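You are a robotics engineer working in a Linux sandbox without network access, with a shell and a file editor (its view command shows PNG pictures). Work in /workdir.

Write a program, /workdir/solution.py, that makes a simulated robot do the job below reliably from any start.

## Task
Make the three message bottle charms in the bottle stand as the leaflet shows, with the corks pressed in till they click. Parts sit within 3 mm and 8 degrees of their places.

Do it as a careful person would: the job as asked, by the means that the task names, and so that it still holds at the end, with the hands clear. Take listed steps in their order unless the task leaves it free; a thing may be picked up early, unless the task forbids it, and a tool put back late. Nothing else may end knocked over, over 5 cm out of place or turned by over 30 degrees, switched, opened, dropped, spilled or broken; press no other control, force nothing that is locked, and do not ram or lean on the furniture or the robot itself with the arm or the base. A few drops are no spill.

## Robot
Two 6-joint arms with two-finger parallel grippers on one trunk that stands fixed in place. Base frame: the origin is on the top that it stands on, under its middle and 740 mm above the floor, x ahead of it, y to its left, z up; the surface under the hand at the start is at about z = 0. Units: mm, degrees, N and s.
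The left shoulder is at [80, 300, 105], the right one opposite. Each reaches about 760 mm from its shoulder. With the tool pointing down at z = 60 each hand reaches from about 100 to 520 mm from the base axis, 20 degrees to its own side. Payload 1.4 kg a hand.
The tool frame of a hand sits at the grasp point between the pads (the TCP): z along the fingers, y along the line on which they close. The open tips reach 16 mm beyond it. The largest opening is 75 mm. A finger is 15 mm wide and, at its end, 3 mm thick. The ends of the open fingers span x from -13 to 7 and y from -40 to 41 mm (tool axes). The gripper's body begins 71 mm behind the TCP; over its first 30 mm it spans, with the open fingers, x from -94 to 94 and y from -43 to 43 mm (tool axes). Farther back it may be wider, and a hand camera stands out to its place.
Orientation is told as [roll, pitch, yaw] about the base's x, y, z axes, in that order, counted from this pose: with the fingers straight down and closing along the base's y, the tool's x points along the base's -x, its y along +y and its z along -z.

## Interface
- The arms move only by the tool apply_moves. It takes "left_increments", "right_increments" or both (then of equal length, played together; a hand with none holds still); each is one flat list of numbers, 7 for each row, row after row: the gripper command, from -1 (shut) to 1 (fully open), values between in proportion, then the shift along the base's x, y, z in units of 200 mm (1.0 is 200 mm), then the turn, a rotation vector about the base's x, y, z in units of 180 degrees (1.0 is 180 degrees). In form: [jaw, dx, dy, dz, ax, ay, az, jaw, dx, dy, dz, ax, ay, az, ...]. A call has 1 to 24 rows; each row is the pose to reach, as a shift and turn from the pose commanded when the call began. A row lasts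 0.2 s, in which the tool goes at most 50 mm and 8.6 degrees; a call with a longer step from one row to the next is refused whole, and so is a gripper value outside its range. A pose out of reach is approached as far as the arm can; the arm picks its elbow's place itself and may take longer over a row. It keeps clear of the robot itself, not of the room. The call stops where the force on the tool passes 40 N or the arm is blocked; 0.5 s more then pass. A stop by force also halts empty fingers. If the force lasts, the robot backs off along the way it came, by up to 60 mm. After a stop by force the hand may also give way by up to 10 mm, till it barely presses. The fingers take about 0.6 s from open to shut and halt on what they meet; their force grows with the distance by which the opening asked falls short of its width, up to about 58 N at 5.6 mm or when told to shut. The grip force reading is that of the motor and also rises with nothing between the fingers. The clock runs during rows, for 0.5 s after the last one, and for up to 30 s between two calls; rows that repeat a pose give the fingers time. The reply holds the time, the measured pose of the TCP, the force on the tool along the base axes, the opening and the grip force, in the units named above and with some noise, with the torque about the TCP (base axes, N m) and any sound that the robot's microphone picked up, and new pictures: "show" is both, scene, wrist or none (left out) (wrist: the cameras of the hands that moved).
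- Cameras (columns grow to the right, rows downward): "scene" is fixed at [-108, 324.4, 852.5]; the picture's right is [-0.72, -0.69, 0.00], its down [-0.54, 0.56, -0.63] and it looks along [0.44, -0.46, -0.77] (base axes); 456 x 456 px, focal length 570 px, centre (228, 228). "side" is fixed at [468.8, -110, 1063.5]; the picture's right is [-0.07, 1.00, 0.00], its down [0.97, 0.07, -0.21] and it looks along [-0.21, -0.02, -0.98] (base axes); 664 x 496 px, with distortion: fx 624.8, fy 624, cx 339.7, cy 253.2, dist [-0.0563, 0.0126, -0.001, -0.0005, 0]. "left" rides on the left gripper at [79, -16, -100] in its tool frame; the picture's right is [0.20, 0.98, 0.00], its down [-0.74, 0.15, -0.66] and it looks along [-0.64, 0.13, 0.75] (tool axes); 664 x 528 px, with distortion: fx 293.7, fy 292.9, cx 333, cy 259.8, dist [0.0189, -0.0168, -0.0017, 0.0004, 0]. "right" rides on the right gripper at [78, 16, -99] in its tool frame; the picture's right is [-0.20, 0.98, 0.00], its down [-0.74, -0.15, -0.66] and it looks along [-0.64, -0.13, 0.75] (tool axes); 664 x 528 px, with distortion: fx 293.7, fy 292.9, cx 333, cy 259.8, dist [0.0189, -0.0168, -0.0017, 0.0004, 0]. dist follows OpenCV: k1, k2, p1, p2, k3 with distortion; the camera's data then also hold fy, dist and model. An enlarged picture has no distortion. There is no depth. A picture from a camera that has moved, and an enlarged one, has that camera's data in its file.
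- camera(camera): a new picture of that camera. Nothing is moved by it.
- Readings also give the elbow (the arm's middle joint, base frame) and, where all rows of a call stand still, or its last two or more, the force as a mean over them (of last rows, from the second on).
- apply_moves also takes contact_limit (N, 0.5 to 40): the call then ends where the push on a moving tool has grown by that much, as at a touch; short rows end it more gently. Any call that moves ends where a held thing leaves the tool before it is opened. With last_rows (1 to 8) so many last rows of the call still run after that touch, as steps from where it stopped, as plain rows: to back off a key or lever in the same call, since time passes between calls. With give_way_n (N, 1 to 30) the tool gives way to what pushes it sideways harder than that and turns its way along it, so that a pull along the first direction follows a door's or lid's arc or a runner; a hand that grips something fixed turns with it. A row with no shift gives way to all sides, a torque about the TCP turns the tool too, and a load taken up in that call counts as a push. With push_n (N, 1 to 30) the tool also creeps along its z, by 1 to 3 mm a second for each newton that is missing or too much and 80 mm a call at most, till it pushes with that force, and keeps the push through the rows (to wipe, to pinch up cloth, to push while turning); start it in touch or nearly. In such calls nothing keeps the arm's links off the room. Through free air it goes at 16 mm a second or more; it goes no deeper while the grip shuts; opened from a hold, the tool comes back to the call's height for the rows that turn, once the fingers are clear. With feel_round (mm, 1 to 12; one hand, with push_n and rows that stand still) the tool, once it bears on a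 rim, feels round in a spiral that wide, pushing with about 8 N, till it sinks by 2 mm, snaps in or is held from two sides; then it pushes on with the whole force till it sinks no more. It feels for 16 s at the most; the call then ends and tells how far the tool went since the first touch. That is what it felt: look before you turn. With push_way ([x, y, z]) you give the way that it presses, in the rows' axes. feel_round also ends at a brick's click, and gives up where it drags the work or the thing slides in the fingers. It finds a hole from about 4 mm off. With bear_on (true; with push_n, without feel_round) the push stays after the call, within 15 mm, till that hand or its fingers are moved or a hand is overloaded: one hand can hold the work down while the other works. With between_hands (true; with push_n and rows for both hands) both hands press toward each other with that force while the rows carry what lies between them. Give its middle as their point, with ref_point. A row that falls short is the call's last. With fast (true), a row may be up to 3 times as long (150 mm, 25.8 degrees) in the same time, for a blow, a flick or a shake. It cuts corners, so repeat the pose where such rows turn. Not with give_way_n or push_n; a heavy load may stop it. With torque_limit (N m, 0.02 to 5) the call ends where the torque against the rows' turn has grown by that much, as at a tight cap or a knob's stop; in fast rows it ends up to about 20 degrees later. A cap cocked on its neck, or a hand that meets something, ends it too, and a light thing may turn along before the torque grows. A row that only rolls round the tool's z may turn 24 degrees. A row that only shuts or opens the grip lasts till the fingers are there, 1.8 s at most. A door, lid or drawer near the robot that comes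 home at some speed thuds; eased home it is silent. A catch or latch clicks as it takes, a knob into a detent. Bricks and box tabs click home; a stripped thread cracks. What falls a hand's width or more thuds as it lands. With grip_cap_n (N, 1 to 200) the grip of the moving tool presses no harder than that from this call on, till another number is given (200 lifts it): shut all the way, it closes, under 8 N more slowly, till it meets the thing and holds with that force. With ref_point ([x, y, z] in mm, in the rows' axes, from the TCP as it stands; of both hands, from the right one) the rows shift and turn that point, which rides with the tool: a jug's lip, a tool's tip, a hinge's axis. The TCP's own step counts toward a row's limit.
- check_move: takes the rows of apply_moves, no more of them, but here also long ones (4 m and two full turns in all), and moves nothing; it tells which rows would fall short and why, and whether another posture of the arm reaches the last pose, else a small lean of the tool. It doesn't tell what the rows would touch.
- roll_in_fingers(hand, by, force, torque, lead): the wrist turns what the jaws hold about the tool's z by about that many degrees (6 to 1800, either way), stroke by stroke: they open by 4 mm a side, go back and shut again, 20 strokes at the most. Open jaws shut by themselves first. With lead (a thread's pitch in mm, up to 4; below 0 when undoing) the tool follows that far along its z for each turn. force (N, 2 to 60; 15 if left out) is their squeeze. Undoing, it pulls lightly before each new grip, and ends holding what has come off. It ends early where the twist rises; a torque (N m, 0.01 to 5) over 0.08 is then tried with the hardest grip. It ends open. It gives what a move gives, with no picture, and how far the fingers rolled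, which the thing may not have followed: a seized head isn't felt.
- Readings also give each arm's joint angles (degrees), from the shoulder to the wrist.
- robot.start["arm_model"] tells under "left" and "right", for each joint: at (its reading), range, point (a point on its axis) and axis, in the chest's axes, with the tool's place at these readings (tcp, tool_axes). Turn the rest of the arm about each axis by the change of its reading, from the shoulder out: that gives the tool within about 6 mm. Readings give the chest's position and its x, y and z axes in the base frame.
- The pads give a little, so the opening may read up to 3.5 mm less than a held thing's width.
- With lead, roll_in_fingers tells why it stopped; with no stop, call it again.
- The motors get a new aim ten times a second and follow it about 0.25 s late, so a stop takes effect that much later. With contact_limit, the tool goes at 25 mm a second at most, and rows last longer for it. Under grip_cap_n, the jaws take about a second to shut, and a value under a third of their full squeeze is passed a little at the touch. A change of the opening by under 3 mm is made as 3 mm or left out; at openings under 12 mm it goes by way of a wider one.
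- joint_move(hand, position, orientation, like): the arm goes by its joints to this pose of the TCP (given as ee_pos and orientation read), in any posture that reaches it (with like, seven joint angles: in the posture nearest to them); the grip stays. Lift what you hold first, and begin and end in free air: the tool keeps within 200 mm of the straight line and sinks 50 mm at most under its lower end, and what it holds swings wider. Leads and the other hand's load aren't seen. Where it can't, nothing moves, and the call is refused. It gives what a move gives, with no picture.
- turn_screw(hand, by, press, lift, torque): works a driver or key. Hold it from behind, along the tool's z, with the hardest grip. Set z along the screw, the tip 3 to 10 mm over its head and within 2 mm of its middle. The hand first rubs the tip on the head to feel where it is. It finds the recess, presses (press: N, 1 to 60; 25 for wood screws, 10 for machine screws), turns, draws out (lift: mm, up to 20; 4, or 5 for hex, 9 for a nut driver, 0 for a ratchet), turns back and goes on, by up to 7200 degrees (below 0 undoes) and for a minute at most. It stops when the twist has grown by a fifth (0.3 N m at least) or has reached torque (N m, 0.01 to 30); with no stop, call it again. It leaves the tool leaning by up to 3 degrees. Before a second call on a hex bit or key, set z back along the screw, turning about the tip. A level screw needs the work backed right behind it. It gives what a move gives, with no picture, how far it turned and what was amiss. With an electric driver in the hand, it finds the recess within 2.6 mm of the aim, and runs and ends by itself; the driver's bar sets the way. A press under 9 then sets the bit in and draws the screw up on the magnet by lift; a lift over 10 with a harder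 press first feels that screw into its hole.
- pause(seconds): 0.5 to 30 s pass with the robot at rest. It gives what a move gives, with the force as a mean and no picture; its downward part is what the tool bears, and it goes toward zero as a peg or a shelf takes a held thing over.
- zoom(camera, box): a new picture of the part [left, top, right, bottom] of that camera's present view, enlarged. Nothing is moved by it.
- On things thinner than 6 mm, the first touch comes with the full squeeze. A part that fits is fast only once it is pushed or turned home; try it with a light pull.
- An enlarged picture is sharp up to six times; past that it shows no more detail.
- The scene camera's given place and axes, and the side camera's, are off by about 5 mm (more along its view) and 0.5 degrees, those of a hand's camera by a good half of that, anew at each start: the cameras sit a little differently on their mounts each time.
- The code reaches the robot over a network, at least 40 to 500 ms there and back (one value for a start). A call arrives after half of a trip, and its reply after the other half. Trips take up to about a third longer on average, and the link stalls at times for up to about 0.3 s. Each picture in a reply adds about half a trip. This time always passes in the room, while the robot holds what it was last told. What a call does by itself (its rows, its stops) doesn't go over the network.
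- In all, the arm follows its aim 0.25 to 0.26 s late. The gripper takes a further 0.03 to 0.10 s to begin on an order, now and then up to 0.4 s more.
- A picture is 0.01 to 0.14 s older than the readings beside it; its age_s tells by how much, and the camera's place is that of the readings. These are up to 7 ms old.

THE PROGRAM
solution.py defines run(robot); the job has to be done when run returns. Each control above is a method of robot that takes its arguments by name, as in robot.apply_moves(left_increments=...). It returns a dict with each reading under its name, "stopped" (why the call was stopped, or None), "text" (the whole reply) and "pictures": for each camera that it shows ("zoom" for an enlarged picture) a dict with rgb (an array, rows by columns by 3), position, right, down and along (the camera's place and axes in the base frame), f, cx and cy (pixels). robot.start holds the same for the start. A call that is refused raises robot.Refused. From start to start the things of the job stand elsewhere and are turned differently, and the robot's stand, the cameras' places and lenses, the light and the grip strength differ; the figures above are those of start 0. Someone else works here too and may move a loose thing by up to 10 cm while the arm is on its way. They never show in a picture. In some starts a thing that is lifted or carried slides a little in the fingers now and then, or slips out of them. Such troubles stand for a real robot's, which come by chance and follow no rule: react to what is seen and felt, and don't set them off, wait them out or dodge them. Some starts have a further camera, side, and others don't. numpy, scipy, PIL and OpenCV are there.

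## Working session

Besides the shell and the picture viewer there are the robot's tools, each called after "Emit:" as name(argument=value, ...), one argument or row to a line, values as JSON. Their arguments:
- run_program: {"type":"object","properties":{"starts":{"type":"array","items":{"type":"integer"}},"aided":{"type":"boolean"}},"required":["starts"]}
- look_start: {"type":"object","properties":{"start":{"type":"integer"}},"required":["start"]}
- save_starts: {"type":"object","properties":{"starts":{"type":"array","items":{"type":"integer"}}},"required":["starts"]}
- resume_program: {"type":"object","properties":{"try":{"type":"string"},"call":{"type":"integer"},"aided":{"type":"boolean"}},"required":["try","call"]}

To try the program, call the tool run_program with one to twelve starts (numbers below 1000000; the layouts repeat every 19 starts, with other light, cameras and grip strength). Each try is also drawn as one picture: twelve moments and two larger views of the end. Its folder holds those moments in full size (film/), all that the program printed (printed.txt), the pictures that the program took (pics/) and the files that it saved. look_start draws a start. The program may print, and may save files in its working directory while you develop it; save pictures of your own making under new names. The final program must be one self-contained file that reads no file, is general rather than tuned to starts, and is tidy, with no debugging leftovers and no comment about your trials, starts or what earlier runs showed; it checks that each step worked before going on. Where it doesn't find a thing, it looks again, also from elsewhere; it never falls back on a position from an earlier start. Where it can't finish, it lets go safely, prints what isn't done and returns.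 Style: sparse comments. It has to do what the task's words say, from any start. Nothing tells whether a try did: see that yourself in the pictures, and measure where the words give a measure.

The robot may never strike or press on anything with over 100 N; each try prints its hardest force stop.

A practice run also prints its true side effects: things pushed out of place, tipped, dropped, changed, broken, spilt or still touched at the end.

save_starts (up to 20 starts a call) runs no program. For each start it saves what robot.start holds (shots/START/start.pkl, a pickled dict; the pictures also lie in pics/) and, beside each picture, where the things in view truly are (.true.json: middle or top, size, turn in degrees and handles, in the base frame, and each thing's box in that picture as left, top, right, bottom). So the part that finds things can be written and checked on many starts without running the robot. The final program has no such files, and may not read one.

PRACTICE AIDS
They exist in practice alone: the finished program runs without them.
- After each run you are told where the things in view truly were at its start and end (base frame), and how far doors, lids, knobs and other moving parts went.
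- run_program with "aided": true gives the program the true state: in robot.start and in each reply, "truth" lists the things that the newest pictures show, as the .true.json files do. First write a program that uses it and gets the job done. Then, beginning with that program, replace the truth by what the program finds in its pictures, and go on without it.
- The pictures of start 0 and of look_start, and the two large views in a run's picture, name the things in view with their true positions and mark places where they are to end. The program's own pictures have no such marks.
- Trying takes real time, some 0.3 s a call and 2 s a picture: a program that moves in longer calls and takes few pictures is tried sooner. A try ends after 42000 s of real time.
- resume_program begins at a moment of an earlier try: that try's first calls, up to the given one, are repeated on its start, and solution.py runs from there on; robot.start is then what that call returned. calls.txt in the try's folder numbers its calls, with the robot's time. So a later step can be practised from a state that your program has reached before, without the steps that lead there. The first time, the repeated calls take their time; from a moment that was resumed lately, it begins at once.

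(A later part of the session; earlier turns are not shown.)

View /workdir/v/a.png

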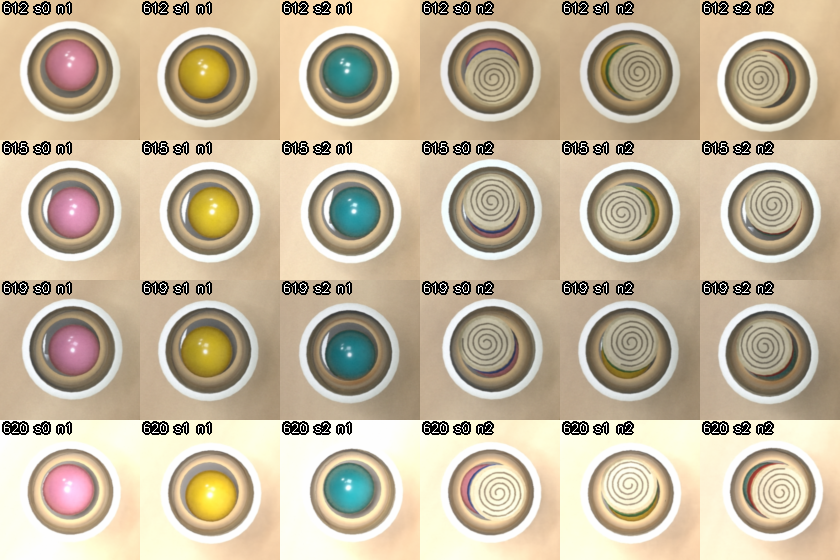

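```bash
cd /workdir; cat vs.py; python3 vs.py 057_start612 3 0.66 24 38 40 44 54 62; sed -n '/^class Estimate/,/^def find_leaflet/p' src/c_room.py
```

```text
# vs.py run cols scale view... -> v/a.png
from dev import *
V=load(sys.argv[1]); ims=[]
for k in map(int,sys.argv[4:]):
    im=cv2.imread(V[k]['file']); s=float(sys.argv[3])*664/im.shape[1]
    ims.append(label(cv2.resize(im,None,fx=s,fy=s,interpolation=cv2.INTER_AREA),f"v{k} n{V[k]['n']} {V[k]['hand']}"))
mont(ims,int(sys.argv[2]),'v/a.png')
class Estimate:
    """One Kalman filter over both arms' errors and the places of the fixtures."""

    def __init__(self):
        n = len(ERROR_MEAN)
        self.index = {"left": np.arange(n), "right": np.arange(n, 2 * n)}
        self.index.update({name: 2 * n + 3 * k + np.arange(3) for k, name in enumerate(RACKS)})
        self.x = np.concatenate([ERROR_MEAN, ERROR_MEAN, np.zeros(3 * len(RACKS))])
        self.P = np.diag(np.concatenate([ERROR_SPREAD, ERROR_SPREAD, np.ones(3 * len(RACKS))]) ** 2)
        self.known = set()

    def __getitem__(self, name):
        return self.x[self.index[name]]

    def place(self, name):
        return flat(*self[name])

    def places(self):
        return {name: self.place(name) for name in RACKS if name in self.known}

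    def age(self, hand, travel):
        """The part of an arm's error that the model misses fades as the joints move."""
        k, keep = self.index[hand][ERROR["drift"]], math.exp(-0.02 - travel / 40)
        self.x[k] *= keep
        self.P[k] *= keep
        self.P[:, k] *= keep
        self.P[k, k] += (1 - keep ** 2) * ERROR_SPREAD[ERROR["drift"]] ** 2

    def sensitivity(self, hand, camera, x):
        """The camera's pose, and how it shifts and turns with each of the arm's errors."""
        T = camera(x[self.index[hand]])
        back = inv(T)

        def change(errors):
            D = back @ camera(errors)
            return np.r_[D[:3, 3], rotvec(D[:3, :3])]

        return T, slope(change, x[self.index[hand]])[1]

    def rows(self, view, hand, name, x, T, A, own):
        """Pixels of a fixture's points, and their Jacobian over the whole state."""
        at = x[self.index[name]]
        uv, J = slope(lambda d: view.pixels(move(flat(*(at + d[6:])), own), T @ nudge(d[:6])).ravel(), np.zeros(9))
        rows = np.zeros((len(uv), len(x)))
        rows[:, self.index[hand]], rows[:, self.index[name]] = J[:, :6] @ A, J[:, 6:]
        return uv.reshape(-1, 2), rows.reshape(len(own), 2, -1)

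    def doubt(self, view, hand, camera, names):
        """Largest spread, in pixels, of where the fixtures are expected."""
        T, A = self.sensitivity(hand, camera, self.x)
        spread = [0.0]
        for name in names:
            own = grid([-80, 0, 80], [0] if name == "stand" else [-100, 0, 100], [15])
            uv, rows = self.rows(view, hand, name, self.x, T, A, own)
            spread += [math.sqrt(np.trace(r @ self.P @ r.T)) for r in rows[view.sees(uv)]]
        return max(spread)

    def fit(self, view, hand, camera, names, prior, P, reach, x):
        """Fits fixtures' edges from x on; gives the state, its covariance, and (points matched, number in view)."""
        tally = {}
        for reach in [r for r in (14, 10, 7, 4.5, 3) if r <= reach] + [2, 2]:
            T, A = self.sensitivity(hand, camera, x)
            H, g = np.zeros_like(P), np.zeros_like(x)
            scale = reach / 3.5 if reach > 2 else 0.45
            for name in names:
                own, n, seen, shown = match_edges(view, name, flat(*x[self.index[name]]), reach, T)
                tally[name] = (own[:0], shown)
                if len(own) >= 8:
                    uv, rows = self.rows(view, hand, name, x, T, A, own)
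                    r, rows = ((uv - seen) * n).sum(1), np.einsum("ij,ijk->ik", n, rows)
                    tally[name] = (own[np.abs(r) < 0.8], shown)
                    w = 1 / (1 + (r / scale) ** 2) / (2 * scale) ** 2
                    H += rows.T @ (rows * w[:, None])
                    g += rows.T @ (w * (rows @ (x - prior) - r))
            after = np.linalg.solve(np.eye(len(x)) + P @ H, P)
            x = prior + after @ g
        return x, (after + after.T) / 2, tally

    def aimed(self, view, hand, camera, names):
        """The state with the camera's direction searched coarsely, for an arm that is little known yet."""
        arm = self.index[hand]
        T, A = self.sensitivity(hand, camera, self.x)
        turns = grid(np.arange(-7, 7.1, 1.0), np.arange(-7, 7.1, 1.0), np.arange(-4, 4.1, 2.0))
        scores = sum(felt_score(view, name, self.place(name), [T @ pose(rot(t)) for t in turns]) for name in names)
        C = self.P[:, arm] @ A.T
        want = np.r_[0, 0, 0, turns[np.argmax(scores)]]
        return self.x + C @ np.linalg.solve(A @ C[arm] + np.diag([1, 1, 1, 0.01, 0.01, 0.01]), want)

    def update(self, view, hand, camera):
        """Takes in a wide picture; gives the fixtures that matched and those that are not where they were."""
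        names, lost, share = list(self.places()), [], {}
        while names:
            doubt = self.doubt(view, hand, camera, names)
            boards = [name for name in names if name != "stand"]
            start = self.aimed(view, hand, camera, boards) if doubt > 7 and boards else self.x
            x, P, tally = self.fit(view, hand, camera, names, self.x, self.P, 3 + 3 * doubt, start)
            share = {name: len(good) / shown for name, (good, shown) in tally.items() if shown > 70}
            worst = min(share, key=share.get, default=None)
            if worst is None or share[worst] > 0.3:
                if share:
                    self.x, self.P = x, P
                break
            names.remove(worst)
            del share[worst]
            lost.append(worst)
        view.T = camera(self[hand])
        return list(share), lost

    def find(self, view, hand, camera, name):
        """Looks for a fixture anywhere in a wide picture."""
        taken = {other: place for other, place in self.places().items() if other != name}
        k, best = self.index[name], (0.0, None, None)
        for guess in guess_places(view, name, taken):
            prior, P = self.x.copy(), self.P.copy()
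            prior[k], P[k], P[:, k] = guess, 0, 0
            P[k, k] = np.square([30, 30, 10])
            x = prior
            for _ in range(2):
                x, after, tally = self.fit(view, hand, camera, [name], prior, P, 4.5 if name == "stand" else 14, x)
            good, shown = tally[name]
            whole = shown > 220
            if name == "stand":
                rims = [(norm(good - (hole, 0, STAND_TOP)) < 12).sum() for hole in HOLES]
                ends = [(good[:, 0] * way > 83).sum() for way in (1, -1)]
                whole = min(rims) >= 7 or (name in self.known and min(ends) >= 4 and sum(rims) >= 10)
            if whole and len(good) / max(shown, 1) > best[0]:
                best = (len(good) / shown, x, after)
        if best[0] < (0.4 if name == "stand" else 0.6):
            return False
        _, self.x, self.P = best
        self.known.add(name)
        view.T = camera(self[hand])
        return True
```

```bash
cd /workdir; cat dev.py | head -60; grep -n "^def match_edges" -B32 -A42 src/c_room.py
```

```text
# loads the library part of the program and a run's saved views
import pickle,glob,json,os,sys,time
import numpy as np,cv2
from mont import mont
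for f in sorted(glob.glob('/workdir/src/[a-w]_*.py')): exec(compile(open(f).read(),f,'exec'))
np.set_printoptions(precision=2,suppress=True,linewidth=200)
def load(run):
    V=pickle.load(open(f'/workdir/runs/{run}/views.pkl','rb'))
    files=[f for f in sorted(glob.glob(f'/workdir/runs/{run}/pics/*.png')) if not os.path.basename(f).startswith('000')]
    if not glob.glob(f'/workdir/runs/{run}/pics/000*'): files=files[1:]
    for k,d in enumerate(V):
        d['file']=files[d.get('k',k)]
    if 'gains' not in V[0]:
        for hand in ('left','right'):
            g=tint(V,hand)
            for d in V:
                if d['hand']==hand: d['gains']=g
    return V
def tint(V,hand):
    out=[]
    for d in V:
        if d['hand']==hand and d['tag']=='wide' and len(out)<1000:
            v=view_of(d)
            for n,P in d['places'].items():
                if n!='stand':
                    uv=v.pixels(move(P,grid(np.arange(-100,100,10),[-110,-90,0,10,110],[8]))); c=sample(v.rgb,uv)[v.sees(uv)]
                    out+=list(c[:,1:2]/c)
    return np.median(out,0)
def draw(v,part,T,size=200,half=None):
    half=half or part.reach+6
    p=Patch(v,T[:3,3],half,size/2/half); im=bgr(p); im=np.clip(im*(130/max(np.median(im),40)),0,255).astype(np.uint8)
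    own,uv,n,w=part_edges(p,T,part.kind)
    for a in uv: cv2.circle(im,tuple(np.round(a*8).astype(int).tolist()),5,(0,0,255),-1,cv2.LINE_AA,3)
    return im[:size,:size].copy()
def label(im,*lines):
    for k,l in enumerate(lines): cv2.putText(im,l,(2,12+13*k),0,.42,(0,0,0),3); cv2.putText(im,l,(2,12+13*k),0,.42,(255,255,255),1)
    return im
def view_of(d):
    rgb=cv2.imread(d['file'])[...,::-1]
    v=View(dict(d['pic'],rgb=rgb)); v.T=d['T']; v.gains=np.float32(d.get('gains',(1,1,1)))
    for s in fingers(d['opening'])+BODY: v.hide(move(v.T@inv(d['lens']),s),1)
    return v
def bgr(v): return np.clip(v.rgb[...,::-1],0,255).astype(np.uint8).copy()
def hull(im,v,pts,col,sc=1):
    uv=(v.pixels(pts)+0.5)*sc-0.5
    cv2.polylines(im,[cv2.convexHull(np.round(uv*8).astype(np.int32))],True,col,1,cv2.LINE_AA,3)
exec(open('/workdir/src/x_restore.py').read())
12-}
13-BRIGHTER, LESS_BLUE = np.array([1.0, 0, 0]), np.array([1.0, 0, -1])
14-
15-
16-def fixture_edges(name, eye):
17-    """Points on a fixture's edges, their directions, outward normals and the outward change of colour."""
18-    rows = []
19-
20-    def box(y, a, b, z, change, wanted=lambda n, facing: True):
21-        for n, half, length in ((EX, a, b), (-EX, a, b), (EY, b, a), (-EY, b, a)):
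22-            middle, along = n * half + (0, y, z), np.cross(EZ, n)
23-            if wanted(n, unit(eye - middle) @ n):
24-                t = np.arange(2.5 - length, length - 2, 4.0)[:, None]
25-                rows.append((middle + t * along, along, n, change))
26-
27-    for y, a, b, top, holes, radius in RACKS[name]:
28-        box(y, a - 0.15, b - 0.12, top, -BRIGHTER)
29-        n = bearing(np.arange(0, 360, 22.5))
30-        rows += [(n * radius + (x, y, top), np.cross(EZ, n), n, BRIGHTER) for x in holes]
31-    if name == "stand":
32-        box(0, 84, 25, 6, -BRIGHTER, lambda n, facing: facing > 0.25)
33-        box(0, 84, 30, 6, BRIGHTER, lambda n, facing: n[1] and -0.15 < facing < 0)
34-    else:
35-        box(0, *FELT, FELT_Z, LESS_BLUE)
36-    return [np.concatenate([np.broadcast_to(row[k], row[0].shape) for row in rows]) for k in range(4)]
37-
38-
39-def fixture_boxes(name):
40-    """Solid boxes standing on the table, as (y, half length, half width, top)."""
41-    return [rack[:4] for rack in RACKS[name]] + [(0, 84, 30, 6) if name == "stand" else (0, *BOARD)]
42-
43-
44:def match_edges(view, name, place, reach, T):
45-    """Pairs the fixture's edges with steps of colour up to reach pixels away."""
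46-    own, along, out, change = fixture_edges(name, move(inv(place), T[:3, 3]))
47-    pts = move(place, own)
48-    uv, n = image_normals(view, pts, along @ place[:3, :3].T, out @ place[:3, :3].T, T)
49-    steps = np.arange(-reach - 1.5, reach + 1.6, 0.5)
50-    line = uv[:, None] + n[:, None] * steps[:, None]
51-    colour = (sample(view.rgb, line) * change[:, None]).sum(-1)
52-    rise = (colour[:, 4:] - colour[:, :-4]) * view.sees(line[:, 2:-2])
53-    offset, height = peak(rise * (1 - 0.3 * (steps[2:-2] / (reach + 1)) ** 2), steps[2:-2])
54-    shown = view.sees(uv) & (norm(pts - T[:3, 3]) < 520) & (unit(pts - T[:3, 3])[:, 2] < -0.25)
55-    found = shown & (height > 0.045 * sample(view.rgb[..., 0], uv).clip(70))
56-    return own[found], n[found], (uv + n * offset[:, None])[found], int(shown.sum())
57-
58-
59-def felt_score(view, name, place, cameras):
60-    """For each camera pose, how well the outline of a board's felt agrees with the picture."""
61-    own, _, out, change = fixture_edges(name, EZ * 500)
62-    keep = change[:, 2] != 0
63-    inner, outer = (view.pixels(move(place, own[keep] + s * out[keep]), np.array(cameras)) for s in (-3, 3))
64-    step = blueness(sample(view.rgb, inner)) - blueness(sample(view.rgb, outer))
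65-    return (np.clip(step, -0.1, 0.4) * view.sees(inner) * view.sees(outer)).sum(1)
66-
67-
68-def best_places(layers, kernels, pts, yaws, count):
69-    """Slides turned kernels over pictures from above; gives the best (x, y, yaw)."""
70-    found = []
71-    for yaw in yaws:
72-        score = sum(cv2.filter2D(layer.astype(np.float32), -1, kernel.astype(np.float32),
73-                                 borderType=cv2.BORDER_CONSTANT)
74-                    for layer, kernel in zip(layers, kernels(yaw)))
75-        at = np.unravel_index(score.argmax(), score.shape)
76-        found.append((score[at], np.array([*pts[at][:2], yaw])))
77-    found.sort(key=lambda item: -item[0])
78-    kept = []
79-    for _, p in found:
80-        if all(norm(p[:2] - k[:2]) > 30 or abs(wrap(p[2] - k[2])) > 20 for k in kept):
81-            kept.append(p)
82-    return kept[:count]
83-
84-
85-def guess_places(view, name, taken):
86-    """Rough places of a fixture in one picture, outside the fixtures in taken."""
```

```bash
cd /workdir && ls && ls src bak && cat build.sh && wc -l src/*.py
```

```text
__pycache__
b1.txt
b2.txt
bak
bench.py
big.py
build.sh
cases.py
dev.py
e1.py
ed.py
ex.py
fake.py
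fits.py
ins.py
lg.sh
log.txt
mk.py
mont.py
old_geom.py
old_view.py
pearls.py
peers.py
pics
replan.py
res.sh
runs
shots
slips.py
solution.py
src
start0
t1.py
t10.py
t11.py
t12.py
t13.py
t14.py
t15.py
t16.py
t17.py
t18.py
t19.py
t2.py
t20.py
t21.py
t22.py
t23.py
t24.py
t25.py
t26.py
t3.py
t30.py
t31.py
t32.py
t33.py
t34.py
t35.py
t36.py
t37.py
t38.py
t39.py
t4.py
t40.py
t41.py
t42.py
t43.py
t44.py
t45.py
t46.py
t47.py
t48.py
t49.py
t5.py
t50.py
t51.py
t52.py
t53.py
t54.py
t55.py
t56.py
t57.py
t6.py
t60.py
t61.py
t62.py
t63.py
t64.py
t65.py
t66.py
t67.py
t7.py
t8.py
t9.py
tab.py
tf.py
tg.py
tl.py
tn.py
tr.py
v
vs.py
wig.py
wrapl.py
bak:
c10a
c10b
c10c
c10d
c11a
c12a
c12b
c4a
c5a
c5b
c6a
c6b
c7a
c8a
c8b
c9a
final1.py
final2.py
src_281812

src:
a_geom.py
b_view.py
c_room.py
d_parts.py
e_arm.py
f_cell.py
g_sight.py
h_plan.py
i_job.py
w_run.py
x_collect.py
x_dev.py
x_exp.py
x_fing.py
x_fric.py
x_inj.py
x_only.py
x_pinch.py
x_res.py
x_restore.py
#!/bin/bash
# usage: build.sh [extra src names]
cd /workdir; cat src/[a-w]_*.py $(for n in "$@"; do echo src/$n.py; done) > solution.py; python3 -m py_compile solution.py
   186 src/a_geom.py
    86 src/b_view.py
   296 src/c_room.py
   534 src/d_parts.py
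   282 src/e_arm.py
   238 src/f_cell.py
   235 src/g_sight.py
   274 src/h_plan.py
   376 src/i_job.py
     6 src/w_run.py
    45 src/x_collect.py
   134 src/x_dev.py
     5 src/x_exp.py
    49 src/x_fing.py
    14 src/x_fric.py
    22 src/x_inj.py
     2 src/x_only.py
    47 src/x_pinch.py
    13 src/x_res.py
    24 src/x_restore.py
  2868 total
```

```bash
cd /workdir && ./build.sh && python3 wrapl.py; diff solution.py bak/final2.py && echo same; sed -n 1,600p solution.py
```

```text
same
"""Makes three message bottle charms in the stand: bottles, then pearls, scrolls and corks.

The hand cameras find the boards, the stand and the parts, and calibrate both arms on them as the work goes on.
Lengths are in mm, angles in degrees, and poses are 4 x 4 matrices in the base frame.
"""

import collections
import functools
import heapq
import itertools
import math
import re

import cv2
import numpy as np
from scipy import ndimage
from scipy.spatial.transform import Rotation

EX, EY, EZ = np.eye(3)


class Trouble(Exception):
    """A step did not work out."""


# ---------------------------------------------------------------- geometry

def norm(v):
    return np.sqrt(np.einsum("...i,...i", v, v))


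def unit(v):
    v = np.asarray(v, float)
    return v / np.maximum(norm(v), 1e-12)[..., None]


def turn(axis, degrees):
    """Rotation matrices about one axis, for one angle or many."""
    x, y, z = unit(axis)
    K = np.array([[0, -z, y], [z, 0, -x], [-y, x, 0]])
    a = np.radians(degrees)[..., None, None]
    return np.eye(3) + np.sin(a) * K + (1 - np.cos(a)) * (K @ K)


def rot(degrees):
    return cv2.Rodrigues(np.radians(np.asarray(degrees, float)))[0]


def rotvec(R):
    return Rotation.from_matrix(R).as_rotvec(degrees=True)


def pose(R=None, p=(0, 0, 0)):
    R, p = np.eye(3) if R is None else R, np.asarray(p, float)
    T = np.zeros(np.broadcast_shapes(R.shape[:-2], p.shape[:-1]) + (4, 4))
    T[..., :3, :3], T[..., :3, 3], T[..., 3, 3] = R, p, 1
    return T


def shift(p):
    return pose(None, p)


def nudge(six):
    return pose(rot(six[3:]), six[:3])


def inv(T):
    R = np.swapaxes(T[..., :3, :3], -1, -2)
    return pose(R, -(R @ T[..., :3, 3:])[..., 0])


def move(T, pts):
    pts = np.asarray(pts, float)
    if T.ndim == 2:
        return pts @ T[:3, :3].T + T[:3, 3]
    return pts @ np.swapaxes(T[:, :3, :3], 1, 2) + T[:, None, :3, 3]


def gap(A, B):
    """Distance and angle between two poses."""
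    return norm(A[:3, 3] - B[:3, 3]), norm(rotvec(A[:3, :3].T @ B[:3, :3]))


def blend(A, B, t):
    return pose(rot(t * rotvec(B[:3, :3] @ A[:3, :3].T)) @ A[:3, :3], A[:3, 3] + t * (B[:3, 3] - A[:3, 3]))


def flat(x, y, yaw, z=0.0):
    return pose(turn(EZ, yaw), (x, y, z))


def wrap(a, period=360.0):
    return (a + period / 2) % period - period / 2


def heading(v):
    return np.degrees(np.arctan2(v[..., 1], v[..., 0]))


def bearing(degrees):
    a = np.radians(degrees)
    return np.stack([np.cos(a), np.sin(a), 0 * a], axis=-1)


def angle(a, b):
    return np.degrees(np.arccos(np.clip((unit(a) * unit(b)).sum(-1), -1, 1)))


def grid(*axes):
    return np.stack(np.meshgrid(*axes, indexing="ij"), axis=-1).reshape(-1, len(axes)).astype(float)


def slope(f, x, h=1e-3):
    """Value and Jacobian of f at x."""
    y = f(x)
    return y, np.array([(f(x + d) - y) / h for d in np.eye(len(x)) * h]).T


# ---------------------------------------------------------------- kinematics

# The arm with all joints at zero, from the foot of its first axis.
AXES = np.array([EZ, EY, EY, EY, -EZ, EX])
PIVOTS = np.array([[0, 0, 0], [20, 0, 105], [20, 0, 369], [265, 0, 429], [339, 0, 429], [339, 0, 429.0]])
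TWISTS = np.array([pose(np.cross(np.eye(3), axis), np.cross(point, axis)) - np.diag([0, 0, 0, 1])
                   for axis, point in zip(AXES, PIVOTS)])
TOOL = pose(np.array([-EZ, EY, EX]).T, (505.3, 0, 385))
CENTRES = np.array([[0, 0, 60], [20, 0, 237], [150, 0, 420], [330, 0, 460], [360, 0, 429], [440, 0, 425.0]])
MASSES = np.array([0, 1.4, 1.0, 0.45, 0.4, 0.7])
LOW = np.array([-140, -86, -69, -87, -86, -117.0])
HIGH = np.array([140, 116, 83, 87, 86, 117.0])
DOWN = np.diag([-1.0, 1.0, -1.0])


def links(q):
    a = np.radians(q)[..., None, None]
    joints = np.eye(4) + np.sin(a) * TWISTS + (1 - np.cos(a)) * (TWISTS @ TWISTS)
    return list(itertools.accumulate(np.moveaxis(joints, -3, 0), np.matmul))


def fk(q):
    return links(q)[-1] @ TOOL


def ik(T, reached=False):
    """Joint angles for tool poses, limits unchecked; NaN where out of reach, unless the arm is known to be there."""
    x, z = T[..., :3, 0], T[..., :3, 2]
    w = T[..., :3, 3] - 166.3 * z - 44 * x
    q1 = heading(w)
    out, side = bearing(q1), bearing(q1 + 90)
    q5 = -np.arcsin(np.clip((z * side).sum(-1), -1, 1))
    pitch = np.arctan2(-z[..., 2], (z * out).sum(-1))
    r, h = (w * out).sum(-1) - 74 * np.cos(pitch) - 20, w[..., 2] + 74 * np.sin(pitch) - 105
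    upper, fore, d = 264.0, math.hypot(245, 60), np.hypot(r, h)
    d = np.minimum(d, upper + fore - 0.01) if reached else np.where((d > 110) & (d < upper + fore - 0.5), d, np.nan)
    q2 = np.arctan2(r, h) - np.arccos((upper ** 2 + d ** 2 - fore ** 2) / (2 * upper * d))
    q23 = np.arctan2(upper * np.cos(q2) - h, r - upper * np.sin(q2)) + math.atan2(60, 245)
    under = -np.sin(pitch)[..., None] * out - np.cos(pitch)[..., None] * EZ
    q6 = np.arctan2((np.cross(under, x) * z).sum(-1), (under * x).sum(-1))
    return np.degrees(np.stack([np.radians(q1), q2, q23 - q2, pitch - q23, q5, q6], axis=-1))


def slack(q):
    """Degrees left to the nearest joint limit."""
    return np.nan_to_num(np.minimum(q - LOW, HIGH - q).min(-1), nan=-99.0)


def loads(q):
    """Torque of the arm's weight on each joint, in N m."""
    frames = links(q)
    moment, mass, out = 0.0, 0.0, []
    for T, axis, point, centre, m in reversed(list(zip(frames, AXES, PIVOTS, CENTRES, MASSES))):
        moment, mass = moment + m * (T[..., :3, :3] @ centre + T[..., :3, 3]), mass + m
        lever = moment - mass * (T[..., :3, :3] @ point + T[..., :3, 3])
        out.append((np.cross(lever, -9.81e-3 * EZ) * (T[..., :3, :3] @ axis)).sum(-1))
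    return np.stack(out[::-1], axis=-1)


def read_pose(reply, hand):
    R = Rotation.from_euler("xyz", reply[hand + "_orientation"], degrees=True).as_matrix()
    return pose(R @ DOWN, reply[hand + "_ee_pos"])


def tool_frame(yaw, lean=0.0, side=0.0):
    """Tool axes; a positive lean lowers the camera's side of the hand."""
    return turn(EZ, yaw) @ turn(EX, side) @ turn(EY, np.negative(lean)) @ DOWN


# ---------------------------------------------------------------- pictures

class View:
    """An undistorted picture with its pinhole model and its pose T in the room."""

    def __init__(self, pic):
        rgb = np.ascontiguousarray(pic["rgb"])
        self.f = float(pic["f"])
        self.c = np.array([pic["cx"], pic["cy"]]) - 0.5
        self.size = np.array(rgb.shape[1::-1])
        if pic.get("dist") is not None:
            K = np.array([[self.f, 0, self.c[0]], [0, pic.get("fy", self.f), self.c[1]], [0, 0, 1]])
            even = K.copy()
            even[1, 1] = self.f
            maps = cv2.initUndistortRectifyMap(K, np.asarray(pic["dist"], float), None, even, rgb.shape[1::-1],
                                               cv2.CV_32FC1)
            rgb = cv2.remap(rgb, *maps, cv2.INTER_CUBIC, borderMode=cv2.BORDER_REPLICATE)
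        self.rgb = cv2.GaussianBlur(rgb.astype(np.float32), (0, 0), 0.7)
        axes = np.array([pic["right"], pic["down"], pic["along"]], float).T
        self.told = self.T = pose(Rotation.from_matrix(axes).as_matrix(), pic["position"])
        self.free = np.ones(rgb.shape[:2], np.uint8)
        self.gains = np.ones(3, np.float32)

    @property
    def eye(self):
        return self.T[:3, 3]

    def pixels(self, pts, T=None):
        X = move(inv(self.T if T is None else T), pts)
        return np.clip(X[..., :2] / np.maximum(X[..., 2:], 1e-3) * self.f + self.c, -2e4, 2e4)

    def sees(self, uv, margin=2):
        inside = ((uv >= margin) & (uv <= self.size - 1 - margin)).all(axis=-1)
        ij = np.clip(np.round(uv), 0, self.size - 1).astype(int)
        return inside & (self.free[ij[..., 1], ij[..., 0]] > 0)

    def hide(self, pts, grow=0.0):
        """Marks the outline of a convex solid as hidden, grown by some mm."""
        X = move(inv(self.T), pts)
        X = X[X[:, 2] > 8]
        if len(X) > 2:
            uv = X[:, :2] / X[:, 2:] * self.f + self.c
            uv = (uv[:, None] + bearing(np.arange(0, 360, 45))[:, :2] * (grow * self.f / X[:, 2])[:, None, None])
            cv2.fillConvexPoly(self.free, cv2.convexHull(np.round(uv).astype(np.int32).reshape(-1, 2)), 0)

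    def from_above(self, low, high, step, z):
        """The picture laid on a level plane: colours, where they count, and the places."""
        xs, ys = np.meshgrid(np.arange(low[0], high[0], step), np.arange(low[1], high[1], step))
        pts = np.dstack([xs, ys, np.full(xs.shape, float(z))])
        uv = self.pixels(pts)
        blur = 0.4 * step * self.f / (self.eye[2] - z)
        image = cv2.GaussianBlur(self.rgb, (0, 0), blur) if blur > 0.8 else self.rgb
        return sample(image, uv), self.sees(uv) & (unit(pts - self.eye)[..., 2] < -0.4), pts


def sample(image, uv):
    uv = np.asarray(uv, np.float32)
    if not uv.size:
        return np.zeros(uv.shape[:-1] + image.shape[2:], np.float32)
    table = uv.reshape(-1, uv.shape[-2], 2)
    out = [cv2.remap(image, part[..., 0], part[..., 1], cv2.INTER_LINEAR, borderMode=cv2.BORDER_REPLICATE)
           for part in np.array_split(table, len(table) // 30000 + 1)]
    return np.concatenate(out).reshape(uv.shape[:-1] + image.shape[2:])


def blueness(rgb):
    return np.log((rgb[..., 2] + 8) / (rgb[..., 0] + 8))


def peak(rows, steps):
    """Place and height of each row's maximum, to a fraction of a step."""
    k = rows.argmax(1)
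    inner = (k > 0) & (k < rows.shape[1] - 1)
    k = np.clip(k, 1, rows.shape[1] - 2)
    a, b, c = (rows[np.arange(len(k)), k + d] for d in (-1, 0, 1))
    fraction = np.clip(0.5 * (a - c) / np.minimum(a - 2 * b + c, -1e-6), -1, 1)
    return steps[k] + fraction * (steps[1] - steps[0]), b * inner


def image_normals(view, pts, along, out, T=None):
    uv = view.pixels(pts, T)
    t = view.pixels(pts + 0.2 * along, T) - uv
    n = unit(np.stack([-t[:, 1], t[:, 0]], axis=1))
    return uv, n * np.where(((view.pixels(pts + 0.2 * out, T) - uv) * n).sum(1) < 0, -1, 1)[:, None]


# ---------------------------------------------------------------- boards and stand

# In their own frames x runs along the rows of holes. A rack is (y, half length, half width, top, holes, radius).
BOARD, FELT, FELT_Z = (120, 130, 8), (115, 125), 8.45
STAND_TOP, STAND_FLOOR, HOLES = 22.0, 12.0, (-56, 0, 56)
RACKS = {
    "bottle board": [(60, 84, 25, 20, HOLES, 10.9), (-50, 84, 25, 18, HOLES, 8.0)],
    "scroll board": [(60, 100, 20, 18, (-75, -25, 25, 75), 6.9)],
    "stand": [(0, 84, 25, STAND_TOP, HOLES, 10.5)],
}
BRIGHTER, LESS_BLUE = np.array([1.0, 0, 0]), np.array([1.0, 0, -1])


def fixture_edges(name, eye):
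    """Points on a fixture's edges, their directions, outward normals and the outward change of colour."""
    rows = []

    def box(y, a, b, z, change, wanted=lambda n, facing: True):
        for n, half, length in ((EX, a, b), (-EX, a, b), (EY, b, a), (-EY, b, a)):
            middle, along = n * half + (0, y, z), np.cross(EZ, n)
            if wanted(n, unit(eye - middle) @ n):
                t = np.arange(2.5 - length, length - 2, 4.0)[:, None]
                rows.append((middle + t * along, along, n, change))

    for y, a, b, top, holes, radius in RACKS[name]:
        box(y, a - 0.15, b - 0.12, top, -BRIGHTER)
        n = bearing(np.arange(0, 360, 22.5))
        rows += [(n * radius + (x, y, top), np.cross(EZ, n), n, BRIGHTER) for x in holes]
    if name == "stand":
        box(0, 84, 25, 6, -BRIGHTER, lambda n, facing: facing > 0.25)
        box(0, 84, 30, 6, BRIGHTER, lambda n, facing: n[1] and -0.15 < facing < 0)
    else:
        box(0, *FELT, FELT_Z, LESS_BLUE)
    return [np.concatenate([np.broadcast_to(row[k], row[0].shape) for row in rows]) for k in range(4)]


def fixture_boxes(name):
    """Solid boxes standing on the table, as (y, half length, half width, top)."""
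    return [rack[:4] for rack in RACKS[name]] + [(0, 84, 30, 6) if name == "stand" else (0, *BOARD)]


def match_edges(view, name, place, reach, T):
    """Pairs the fixture's edges with steps of colour up to reach pixels away."""
    own, along, out, change = fixture_edges(name, move(inv(place), T[:3, 3]))
    pts = move(place, own)
    uv, n = image_normals(view, pts, along @ place[:3, :3].T, out @ place[:3, :3].T, T)
    steps = np.arange(-reach - 1.5, reach + 1.6, 0.5)
    line = uv[:, None] + n[:, None] * steps[:, None]
    colour = (sample(view.rgb, line) * change[:, None]).sum(-1)
    rise = (colour[:, 4:] - colour[:, :-4]) * view.sees(line[:, 2:-2])
    offset, height = peak(rise * (1 - 0.3 * (steps[2:-2] / (reach + 1)) ** 2), steps[2:-2])
    shown = view.sees(uv) & (norm(pts - T[:3, 3]) < 520) & (unit(pts - T[:3, 3])[:, 2] < -0.25)
    found = shown & (height > 0.045 * sample(view.rgb[..., 0], uv).clip(70))
    return own[found], n[found], (uv + n * offset[:, None])[found], int(shown.sum())


def felt_score(view, name, place, cameras):
    """For each camera pose, how well the outline of a board's felt agrees with the picture."""
    own, _, out, change = fixture_edges(name, EZ * 500)
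    keep = change[:, 2] != 0
    inner, outer = (view.pixels(move(place, own[keep] + s * out[keep]), np.array(cameras)) for s in (-3, 3))
    step = blueness(sample(view.rgb, inner)) - blueness(sample(view.rgb, outer))
    return (np.clip(step, -0.1, 0.4) * view.sees(inner) * view.sees(outer)).sum(1)


def best_places(layers, kernels, pts, yaws, count):
    """Slides turned kernels over pictures from above; gives the best (x, y, yaw)."""
    found = []
    for yaw in yaws:
        score = sum(cv2.filter2D(layer.astype(np.float32), -1, kernel.astype(np.float32),
                                 borderType=cv2.BORDER_CONSTANT)
                    for layer, kernel in zip(layers, kernels(yaw)))
        at = np.unravel_index(score.argmax(), score.shape)
        found.append((score[at], np.array([*pts[at][:2], yaw])))
    found.sort(key=lambda item: -item[0])
    kept = []
    for _, p in found:
        if all(norm(p[:2] - k[:2]) > 30 or abs(wrap(p[2] - k[2])) > 20 for k in kept):
            kept.append(p)
    return kept[:count]


def guess_places(view, name, taken):
    """Rough places of a fixture in one picture, outside the fixtures in taken."""
    stand = name == "stand"
    step, half = (2.0, 96) if stand else (5.0, 200)
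    rgb, valid, pts = view.from_above((80, -850), (700, 420), step, STAND_TOP if stand else FELT_Z)
    for other, place in taken.items():
        if other != "stand":
            valid &= (np.abs(move(inv(place), pts)[..., :2]) > BOARD[:2]).any(-1)
    if valid.sum() * step ** 2 < 20000:
        return []
    span = np.arange(-half, half + 1, step)
    around = np.dstack([*np.meshgrid(span, span), np.zeros((len(span),) * 2)])
    if stand:
        light = np.log(rgb[..., 0] + 8)
        gx, gy = cv2.Sobel(light, -1, 1, 0), cv2.Sobel(light, -1, 0, 1)
        weight = cv2.erode(valid.astype(np.uint8), np.ones((5, 5))) / (np.hypot(gx, gy) + 0.5)

        def top_edges(yaw):
            own = around @ turn(EZ, yaw)
            holes = norm(own[:, :, None] - np.outer(HOLES, EX)).min(2) - 10.5
            sides = (RACKS[name][0][1:3] - np.abs(own[..., :2])).min(-1)
            return np.gradient(np.tanh(holes / 2) + 0.6 * np.tanh(sides / 2))[::-1]

        return best_places((gx * weight, gy * weight), top_edges, pts, np.arange(-180, 0, 2.0), 4)
    blue = blueness(rgb)
    felt = np.clip((blue - np.percentile(blue[valid], 25) - 0.4) / 0.25, -1, 1) * valid

    def pattern(yaw):
        x, y, _ = np.moveaxis(around @ turn(EZ, yaw), -1, 0)
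        margin = np.maximum(np.abs(x) - FELT[0], np.abs(y) - FELT[1])
        kernel = np.where(margin < 0, 1.0, -1.5 * (margin < 25))
        for middle, a, b, *_ in RACKS[name]:
            kernel[(np.abs(x) < a) & (np.abs(y - middle) < b)] = -2.0
        return (kernel,)

    return best_places((felt,), pattern, pts, np.arange(-180, 180, 5.0), 3)


def find_leaflet(views, places):
    """The middle and direction of the leaflet's lower edge, with y pointing behind it."""
    votes = 0.0
    for view in views:
        rgb, valid, pts = view.from_above((250, -750), (800, 350), 4.0, 0.0)
        for name, place in places.items():
            valid &= (np.abs(move(inv(place), pts)[..., :2]) > np.add(fixture_boxes(name)[-1][1:3], 6)).any(-1)
        if valid.sum() > 500:
            near = view.from_above((100, -650), (400, 150), 8.0, 0.0)
            wood = np.percentile(blueness(near[0])[near[1]], 30) if near[1].sum() > 100 else -0.55
            votes = votes + np.clip((blueness(rgb) - wood - 0.28) / 0.1, -1, 1) * valid
    span = np.arange(-260, 261, 4.0)
    around = np.dstack([*np.meshgrid(span, span), np.zeros((len(span),) * 2)])

    def edge(yaw):
        x, y, _ = np.moveaxis(around @ turn(EZ, yaw), -1, 0)
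        sheet = np.clip(np.minimum(210 - np.abs(x), y) / 4, -1, 1)
        return (sheet * (np.abs(y) < 22) * (np.abs(x) < 255),)

    return flat(*best_places((np.clip(votes, -2, 2),), edge, pts, np.arange(-130, -49, 1.0), 1)[0])


# What sets a true tool pose off from the read one: (name, expected value, spread).
ARM_ERRORS = [
    ("offset", [0] * 6, [0.7, 1.0, 1.0, 2.5, 2.0, 2.0]),
    ("sag", [0, 0.045, 0.05, 0.25, 0.42, 0], [0, 0.02, 0.04, 0.1, 0.15, 0]),
    ("play", [-0.08, 0, 0, 0.15, 0.09, 0.11], [0.025, 0, 0, 0.06, 0.04, 0.05]),
    ("foot", [3, 0, -1, 0, -0.8, 0], [9, 6, 5, 0.4, 0.7, 0]),
    ("mount", [0] * 6, [2.2, 2.2, 2.2, 0.35, 0.35, 0.35]),
    ("drift", [0] * 6, [0.3, 0.3, 0.3, 0.06, 0.06, 0.06]),
]
ERROR = {name: slice(6 * k, 6 * k + 6) for k, (name, _, _) in enumerate(ARM_ERRORS)}
ERROR_MEAN, ERROR_SPREAD = (np.concatenate([row[k] for row in ARM_ERRORS]).astype(float) for k in (1, 2))


def joint_error(errors, torque, lash):
    bearing_on = np.tanh(torque / 0.05)
    bearing_on[..., 0] = lash
    return errors[ERROR["offset"]] + errors[ERROR["sag"]] * torque + errors[ERROR["play"]] * bearing_on


class Estimate:
    """One Kalman filter over both arms' errors and the places of the fixtures."""

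    def __init__(self):
        n = len(ERROR_MEAN)
        self.index = {"left": np.arange(n), "right": np.arange(n, 2 * n)}
        self.index.update({name: 2 * n + 3 * k + np.arange(3) for k, name in enumerate(RACKS)})
        self.x = np.concatenate([ERROR_MEAN, ERROR_MEAN, np.zeros(3 * len(RACKS))])
        self.P = np.diag(np.concatenate([ERROR_SPREAD, ERROR_SPREAD, np.ones(3 * len(RACKS))]) ** 2)
        self.known = set()

    def __getitem__(self, name):
        return self.x[self.index[name]]

    def place(self, name):
        return flat(*self[name])

    def places(self):
        return {name: self.place(name) for name in RACKS if name in self.known}

    def age(self, hand, travel):
        """The part of an arm's error that the model misses fades as the joints move."""
        k, keep = self.index[hand][ERROR["drift"]], math.exp(-0.02 - travel / 40)
        self.x[k] *= keep
        self.P[k] *= keep
        self.P[:, k] *= keep
        self.P[k, k] += (1 - keep ** 2) * ERROR_SPREAD[ERROR["drift"]] ** 2

    def sensitivity(self, hand, camera, x):
        """The camera's pose, and how it shifts and turns with each of the arm's errors."""
        T = camera(x[self.index[hand]])
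        back = inv(T)

        def change(errors):
            D = back @ camera(errors)
            return np.r_[D[:3, 3], rotvec(D[:3, :3])]

        return T, slope(change, x[self.index[hand]])[1]

    def rows(self, view, hand, name, x, T, A, own):
        """Pixels of a fixture's points, and their Jacobian over the whole state."""
        at = x[self.index[name]]
        uv, J = slope(lambda d: view.pixels(move(flat(*(at + d[6:])), own), T @ nudge(d[:6])).ravel(), np.zeros(9))
        rows = np.zeros((len(uv), len(x)))
        rows[:, self.index[hand]], rows[:, self.index[name]] = J[:, :6] @ A, J[:, 6:]
        return uv.reshape(-1, 2), rows.reshape(len(own), 2, -1)

    def doubt(self, view, hand, camera, names):
        """Largest spread, in pixels, of where the fixtures are expected."""
        T, A = self.sensitivity(hand, camera, self.x)
        spread = [0.0]
        for name in names:
            own = grid([-80, 0, 80], [0] if name == "stand" else [-100, 0, 100], [15])
            uv, rows = self.rows(view, hand, name, self.x, T, A, own)
            spread += [math.sqrt(np.trace(r @ self.P @ r.T)) for r in rows[view.sees(uv)]]
        return max(spread)

    def fit(self, view, hand, camera, names, prior, P, reach, x):
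        """Fits fixtures' edges from x on; gives the state, its covariance, and (points matched, number in view)."""
        tally = {}
        for reach in [r for r in (14, 10, 7, 4.5, 3) if r <= reach] + [2, 2]:
            T, A = self.sensitivity(hand, camera, x)
            H, g = np.zeros_like(P), np.zeros_like(x)
            scale = reach / 3.5 if reach > 2 else 0.45
            for name in names:
                own, n, seen, shown = match_edges(view, name, flat(*x[self.index[name]]), reach, T)
                tally[name] = (own[:0], shown)
                if len(own) >= 8:
                    uv, rows = self.rows(view, hand, name, x, T, A, own)
                    r, rows = ((uv - seen) * n).sum(1), np.einsum("ij,ijk->ik", n, rows)
                    tally[name] = (own[np.abs(r) < 0.8], shown)
                    w = 1 / (1 + (r / scale) ** 2) / (2 * scale) ** 2
                    H += rows.T @ (rows * w[:, None])
                    g += rows.T @ (w * (rows @ (x - prior) - r))
            after = np.linalg.solve(np.eye(len(x)) + P @ H, P)
            x = prior + after @ g
        return x, (after + after.T) / 2, tally

    def aimed(self, view, hand, camera, names):
        """The state with the camera's direction searched coarsely, for an arm that is little known yet."""
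        arm = self.index[hand]
        T, A = self.sensitivity(hand, camera, self.x)
        turns = grid(np.arange(-7, 7.1, 1.0), np.arange(-7, 7.1, 1.0), np.arange(-4, 4.1, 2.0))
        scores = sum(felt_score(view, name, self.place(name), [T @ pose(rot(t)) for t in turns]) for name in names)
        C = self.P[:, arm] @ A.T
        want = np.r_[0, 0, 0, turns[np.argmax(scores)]]
        return self.x + C @ np.linalg.solve(A @ C[arm] + np.diag([1, 1, 1, 0.01, 0.01, 0.01]), want)

    def update(self, view, hand, camera):
        """Takes in a wide picture; gives the fixtures that matched and those that are not where they were."""
        names, lost, share = list(self.places()), [], {}
        while names:
            doubt = self.doubt(view, hand, camera, names)
            boards = [name for name in names if name != "stand"]
            start = self.aimed(view, hand, camera, boards) if doubt > 7 and boards else self.x
            x, P, tally = self.fit(view, hand, camera, names, self.x, self.P, 3 + 3 * doubt, start)
            share = {name: len(good) / shown for name, (good, shown) in tally.items() if shown > 70}
            worst = min(share, key=share.get, default=None)
            if worst is None or share[worst] > 0.3:
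                if share:
                    self.x, self.P = x, P
                break
            names.remove(worst)
            del share[worst]
            lost.append(worst)
        view.T = camera(self[hand])
        return list(share), lost

    def find(self, view, hand, camera, name):
        """Looks for a fixture anywhere in a wide picture."""
        taken = {other: place for other, place in self.places().items() if other != name}
        k, best = self.index[name], (0.0, None, None)
        for guess in guess_places(view, name, taken):
            prior, P = self.x.copy(), self.P.copy()
            prior[k], P[k], P[:, k] = guess, 0, 0
            P[k, k] = np.square([30, 30, 10])
            x = prior
            for _ in range(2):
                x, after, tally = self.fit(view, hand, camera, [name], prior, P, 4.5 if name == "stand" else 14, x)
            good, shown = tally[name]
            whole = shown > 220
            if name == "stand":
                rims = [(norm(good - (hole, 0, STAND_TOP)) < 12).sum() for hole in HOLES]
                ends = [(good[:, 0] * way > 83).sum() for way in (1, -1)]
                whole = min(rims) >= 7 or (name in self.known and min(ends) >= 4 and sum(rims) >= 10)
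            if whole and len(good) / max(shown, 1) > best[0]:
                best = (len(good) / shown, x, after)
        if best[0] < (0.4 if name == "stand" else 0.6):
            return False
        _, self.x, self.P = best
        self.known.add(name)
        view.T = camera(self[hand])
        return True


# ---------------------------------------------------------------- parts

# Colours as (log red/green, log green/blue), with the felt taken as neutral.
CHROMA = {"pink": (0.46, -0.11), "yellow": (0.18, 0.95), "teal": (-0.8, 0.01), "blue": (-0.37, -0.5),
          "green": (-0.52, 0.58), "red": (1.08, 0.12), "purple": (0.4, -0.6)}
PEARLS, SCROLLS = ("pink", "yellow", "teal"), ("blue", "green", "red")
WOOD = np.array([0.175, 0.32])
# How glassy a tint is: glass makes wood and felt a little greener, and the pink fabric paler.
GLASS = ((-0.3, 0.07, 0.15, 0.26, 0.38), (6, -1.4, 1.5, 1.5, -1.2))

# Convex solids of revolution as (z, radius) pairs; z points to the end that belongs on top.
TUBE, BORE, COLLAR = ((-29, 8.3), (-27.5, 9.75), (24, 9.75)), ((-26, 7.5), (24, 7.5)), ((24, 10), (29, 10))
HEAD, SHANK = ((-6, 9.75), (5, 9.75), (6, 8.8)), ((-14, 6.2), (-12, 7.25), (-6, 7.25))
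EYELET, EYELET_Z, EYELET_RADIUS = ((6, 1.5), (8, 3.6), (11, 3.6), (13.2, 1.5)), 9.5, 3.0
ROLL, BAND = ((-15, 5.5), (-14.5, 6), (14.5, 6), (15, 5.5)), ((-7, 6.15), (7, 6.15))
BALL = tuple((6.5 * math.sin(a), 6.5 * math.cos(a)) for a in np.linspace(-1.5, 1.5, 17))
SOLIDS = {"bottle": [TUBE, COLLAR], "cork": [HEAD, SHANK, EYELET], "scroll": [ROLL], "pearl": [BALL]}

# Edges to look for: (sort, solid or circle, solids that hide it, spacing, weights of colour, light and any contrast).
EDGES = {
    "bottle": [("outline", BORE, [COLLAR], 3.0, (1.2, 0, 0.15)), ("outline", TUBE, [COLLAR], 4.0, (0.4, 0, 0.8)),
               ("outline", COLLAR, [BORE], 1.5, (0, 0, 1.0)), ("band", (24, 10, -1), [], 1.5, (-0.5, 0, 0.8)),
               ("face", (29, 10.05, 1), [], 1.5, (0, 2.0, 0.3)), ("face", (29, 8.5, 1), [], 1.5, (0, -2.0, 0.3)),
               ("inner", (24, 8.5, -1), [], 1.5, (0, 0, 1.0))],
    "cork": [("outline", HEAD, [SHANK], 1.2, (1.2, 0, 0.25)), ("outline", SHANK, [HEAD], 1.2, (1.2, 0, 0.25))],
    "scroll": [("sides", BAND, [], 1.0, (1.5, 0, 0)), ("band", (-7, 6.15, -1), [], 1.0, (1.5, 0, 0)),
               ("band", (7, 6.15, 1), [], 1.0, (1.5, 0, 0)), ("outline", ROLL, [BAND], 1.5, (0, 0, 0.8))],
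    "pearl": [("outline", BALL, [], 0.6, (1.2, 0, 0.2))],
}
# By how many mm the edges seem to lie outside the true ones, and how much that varies.
```

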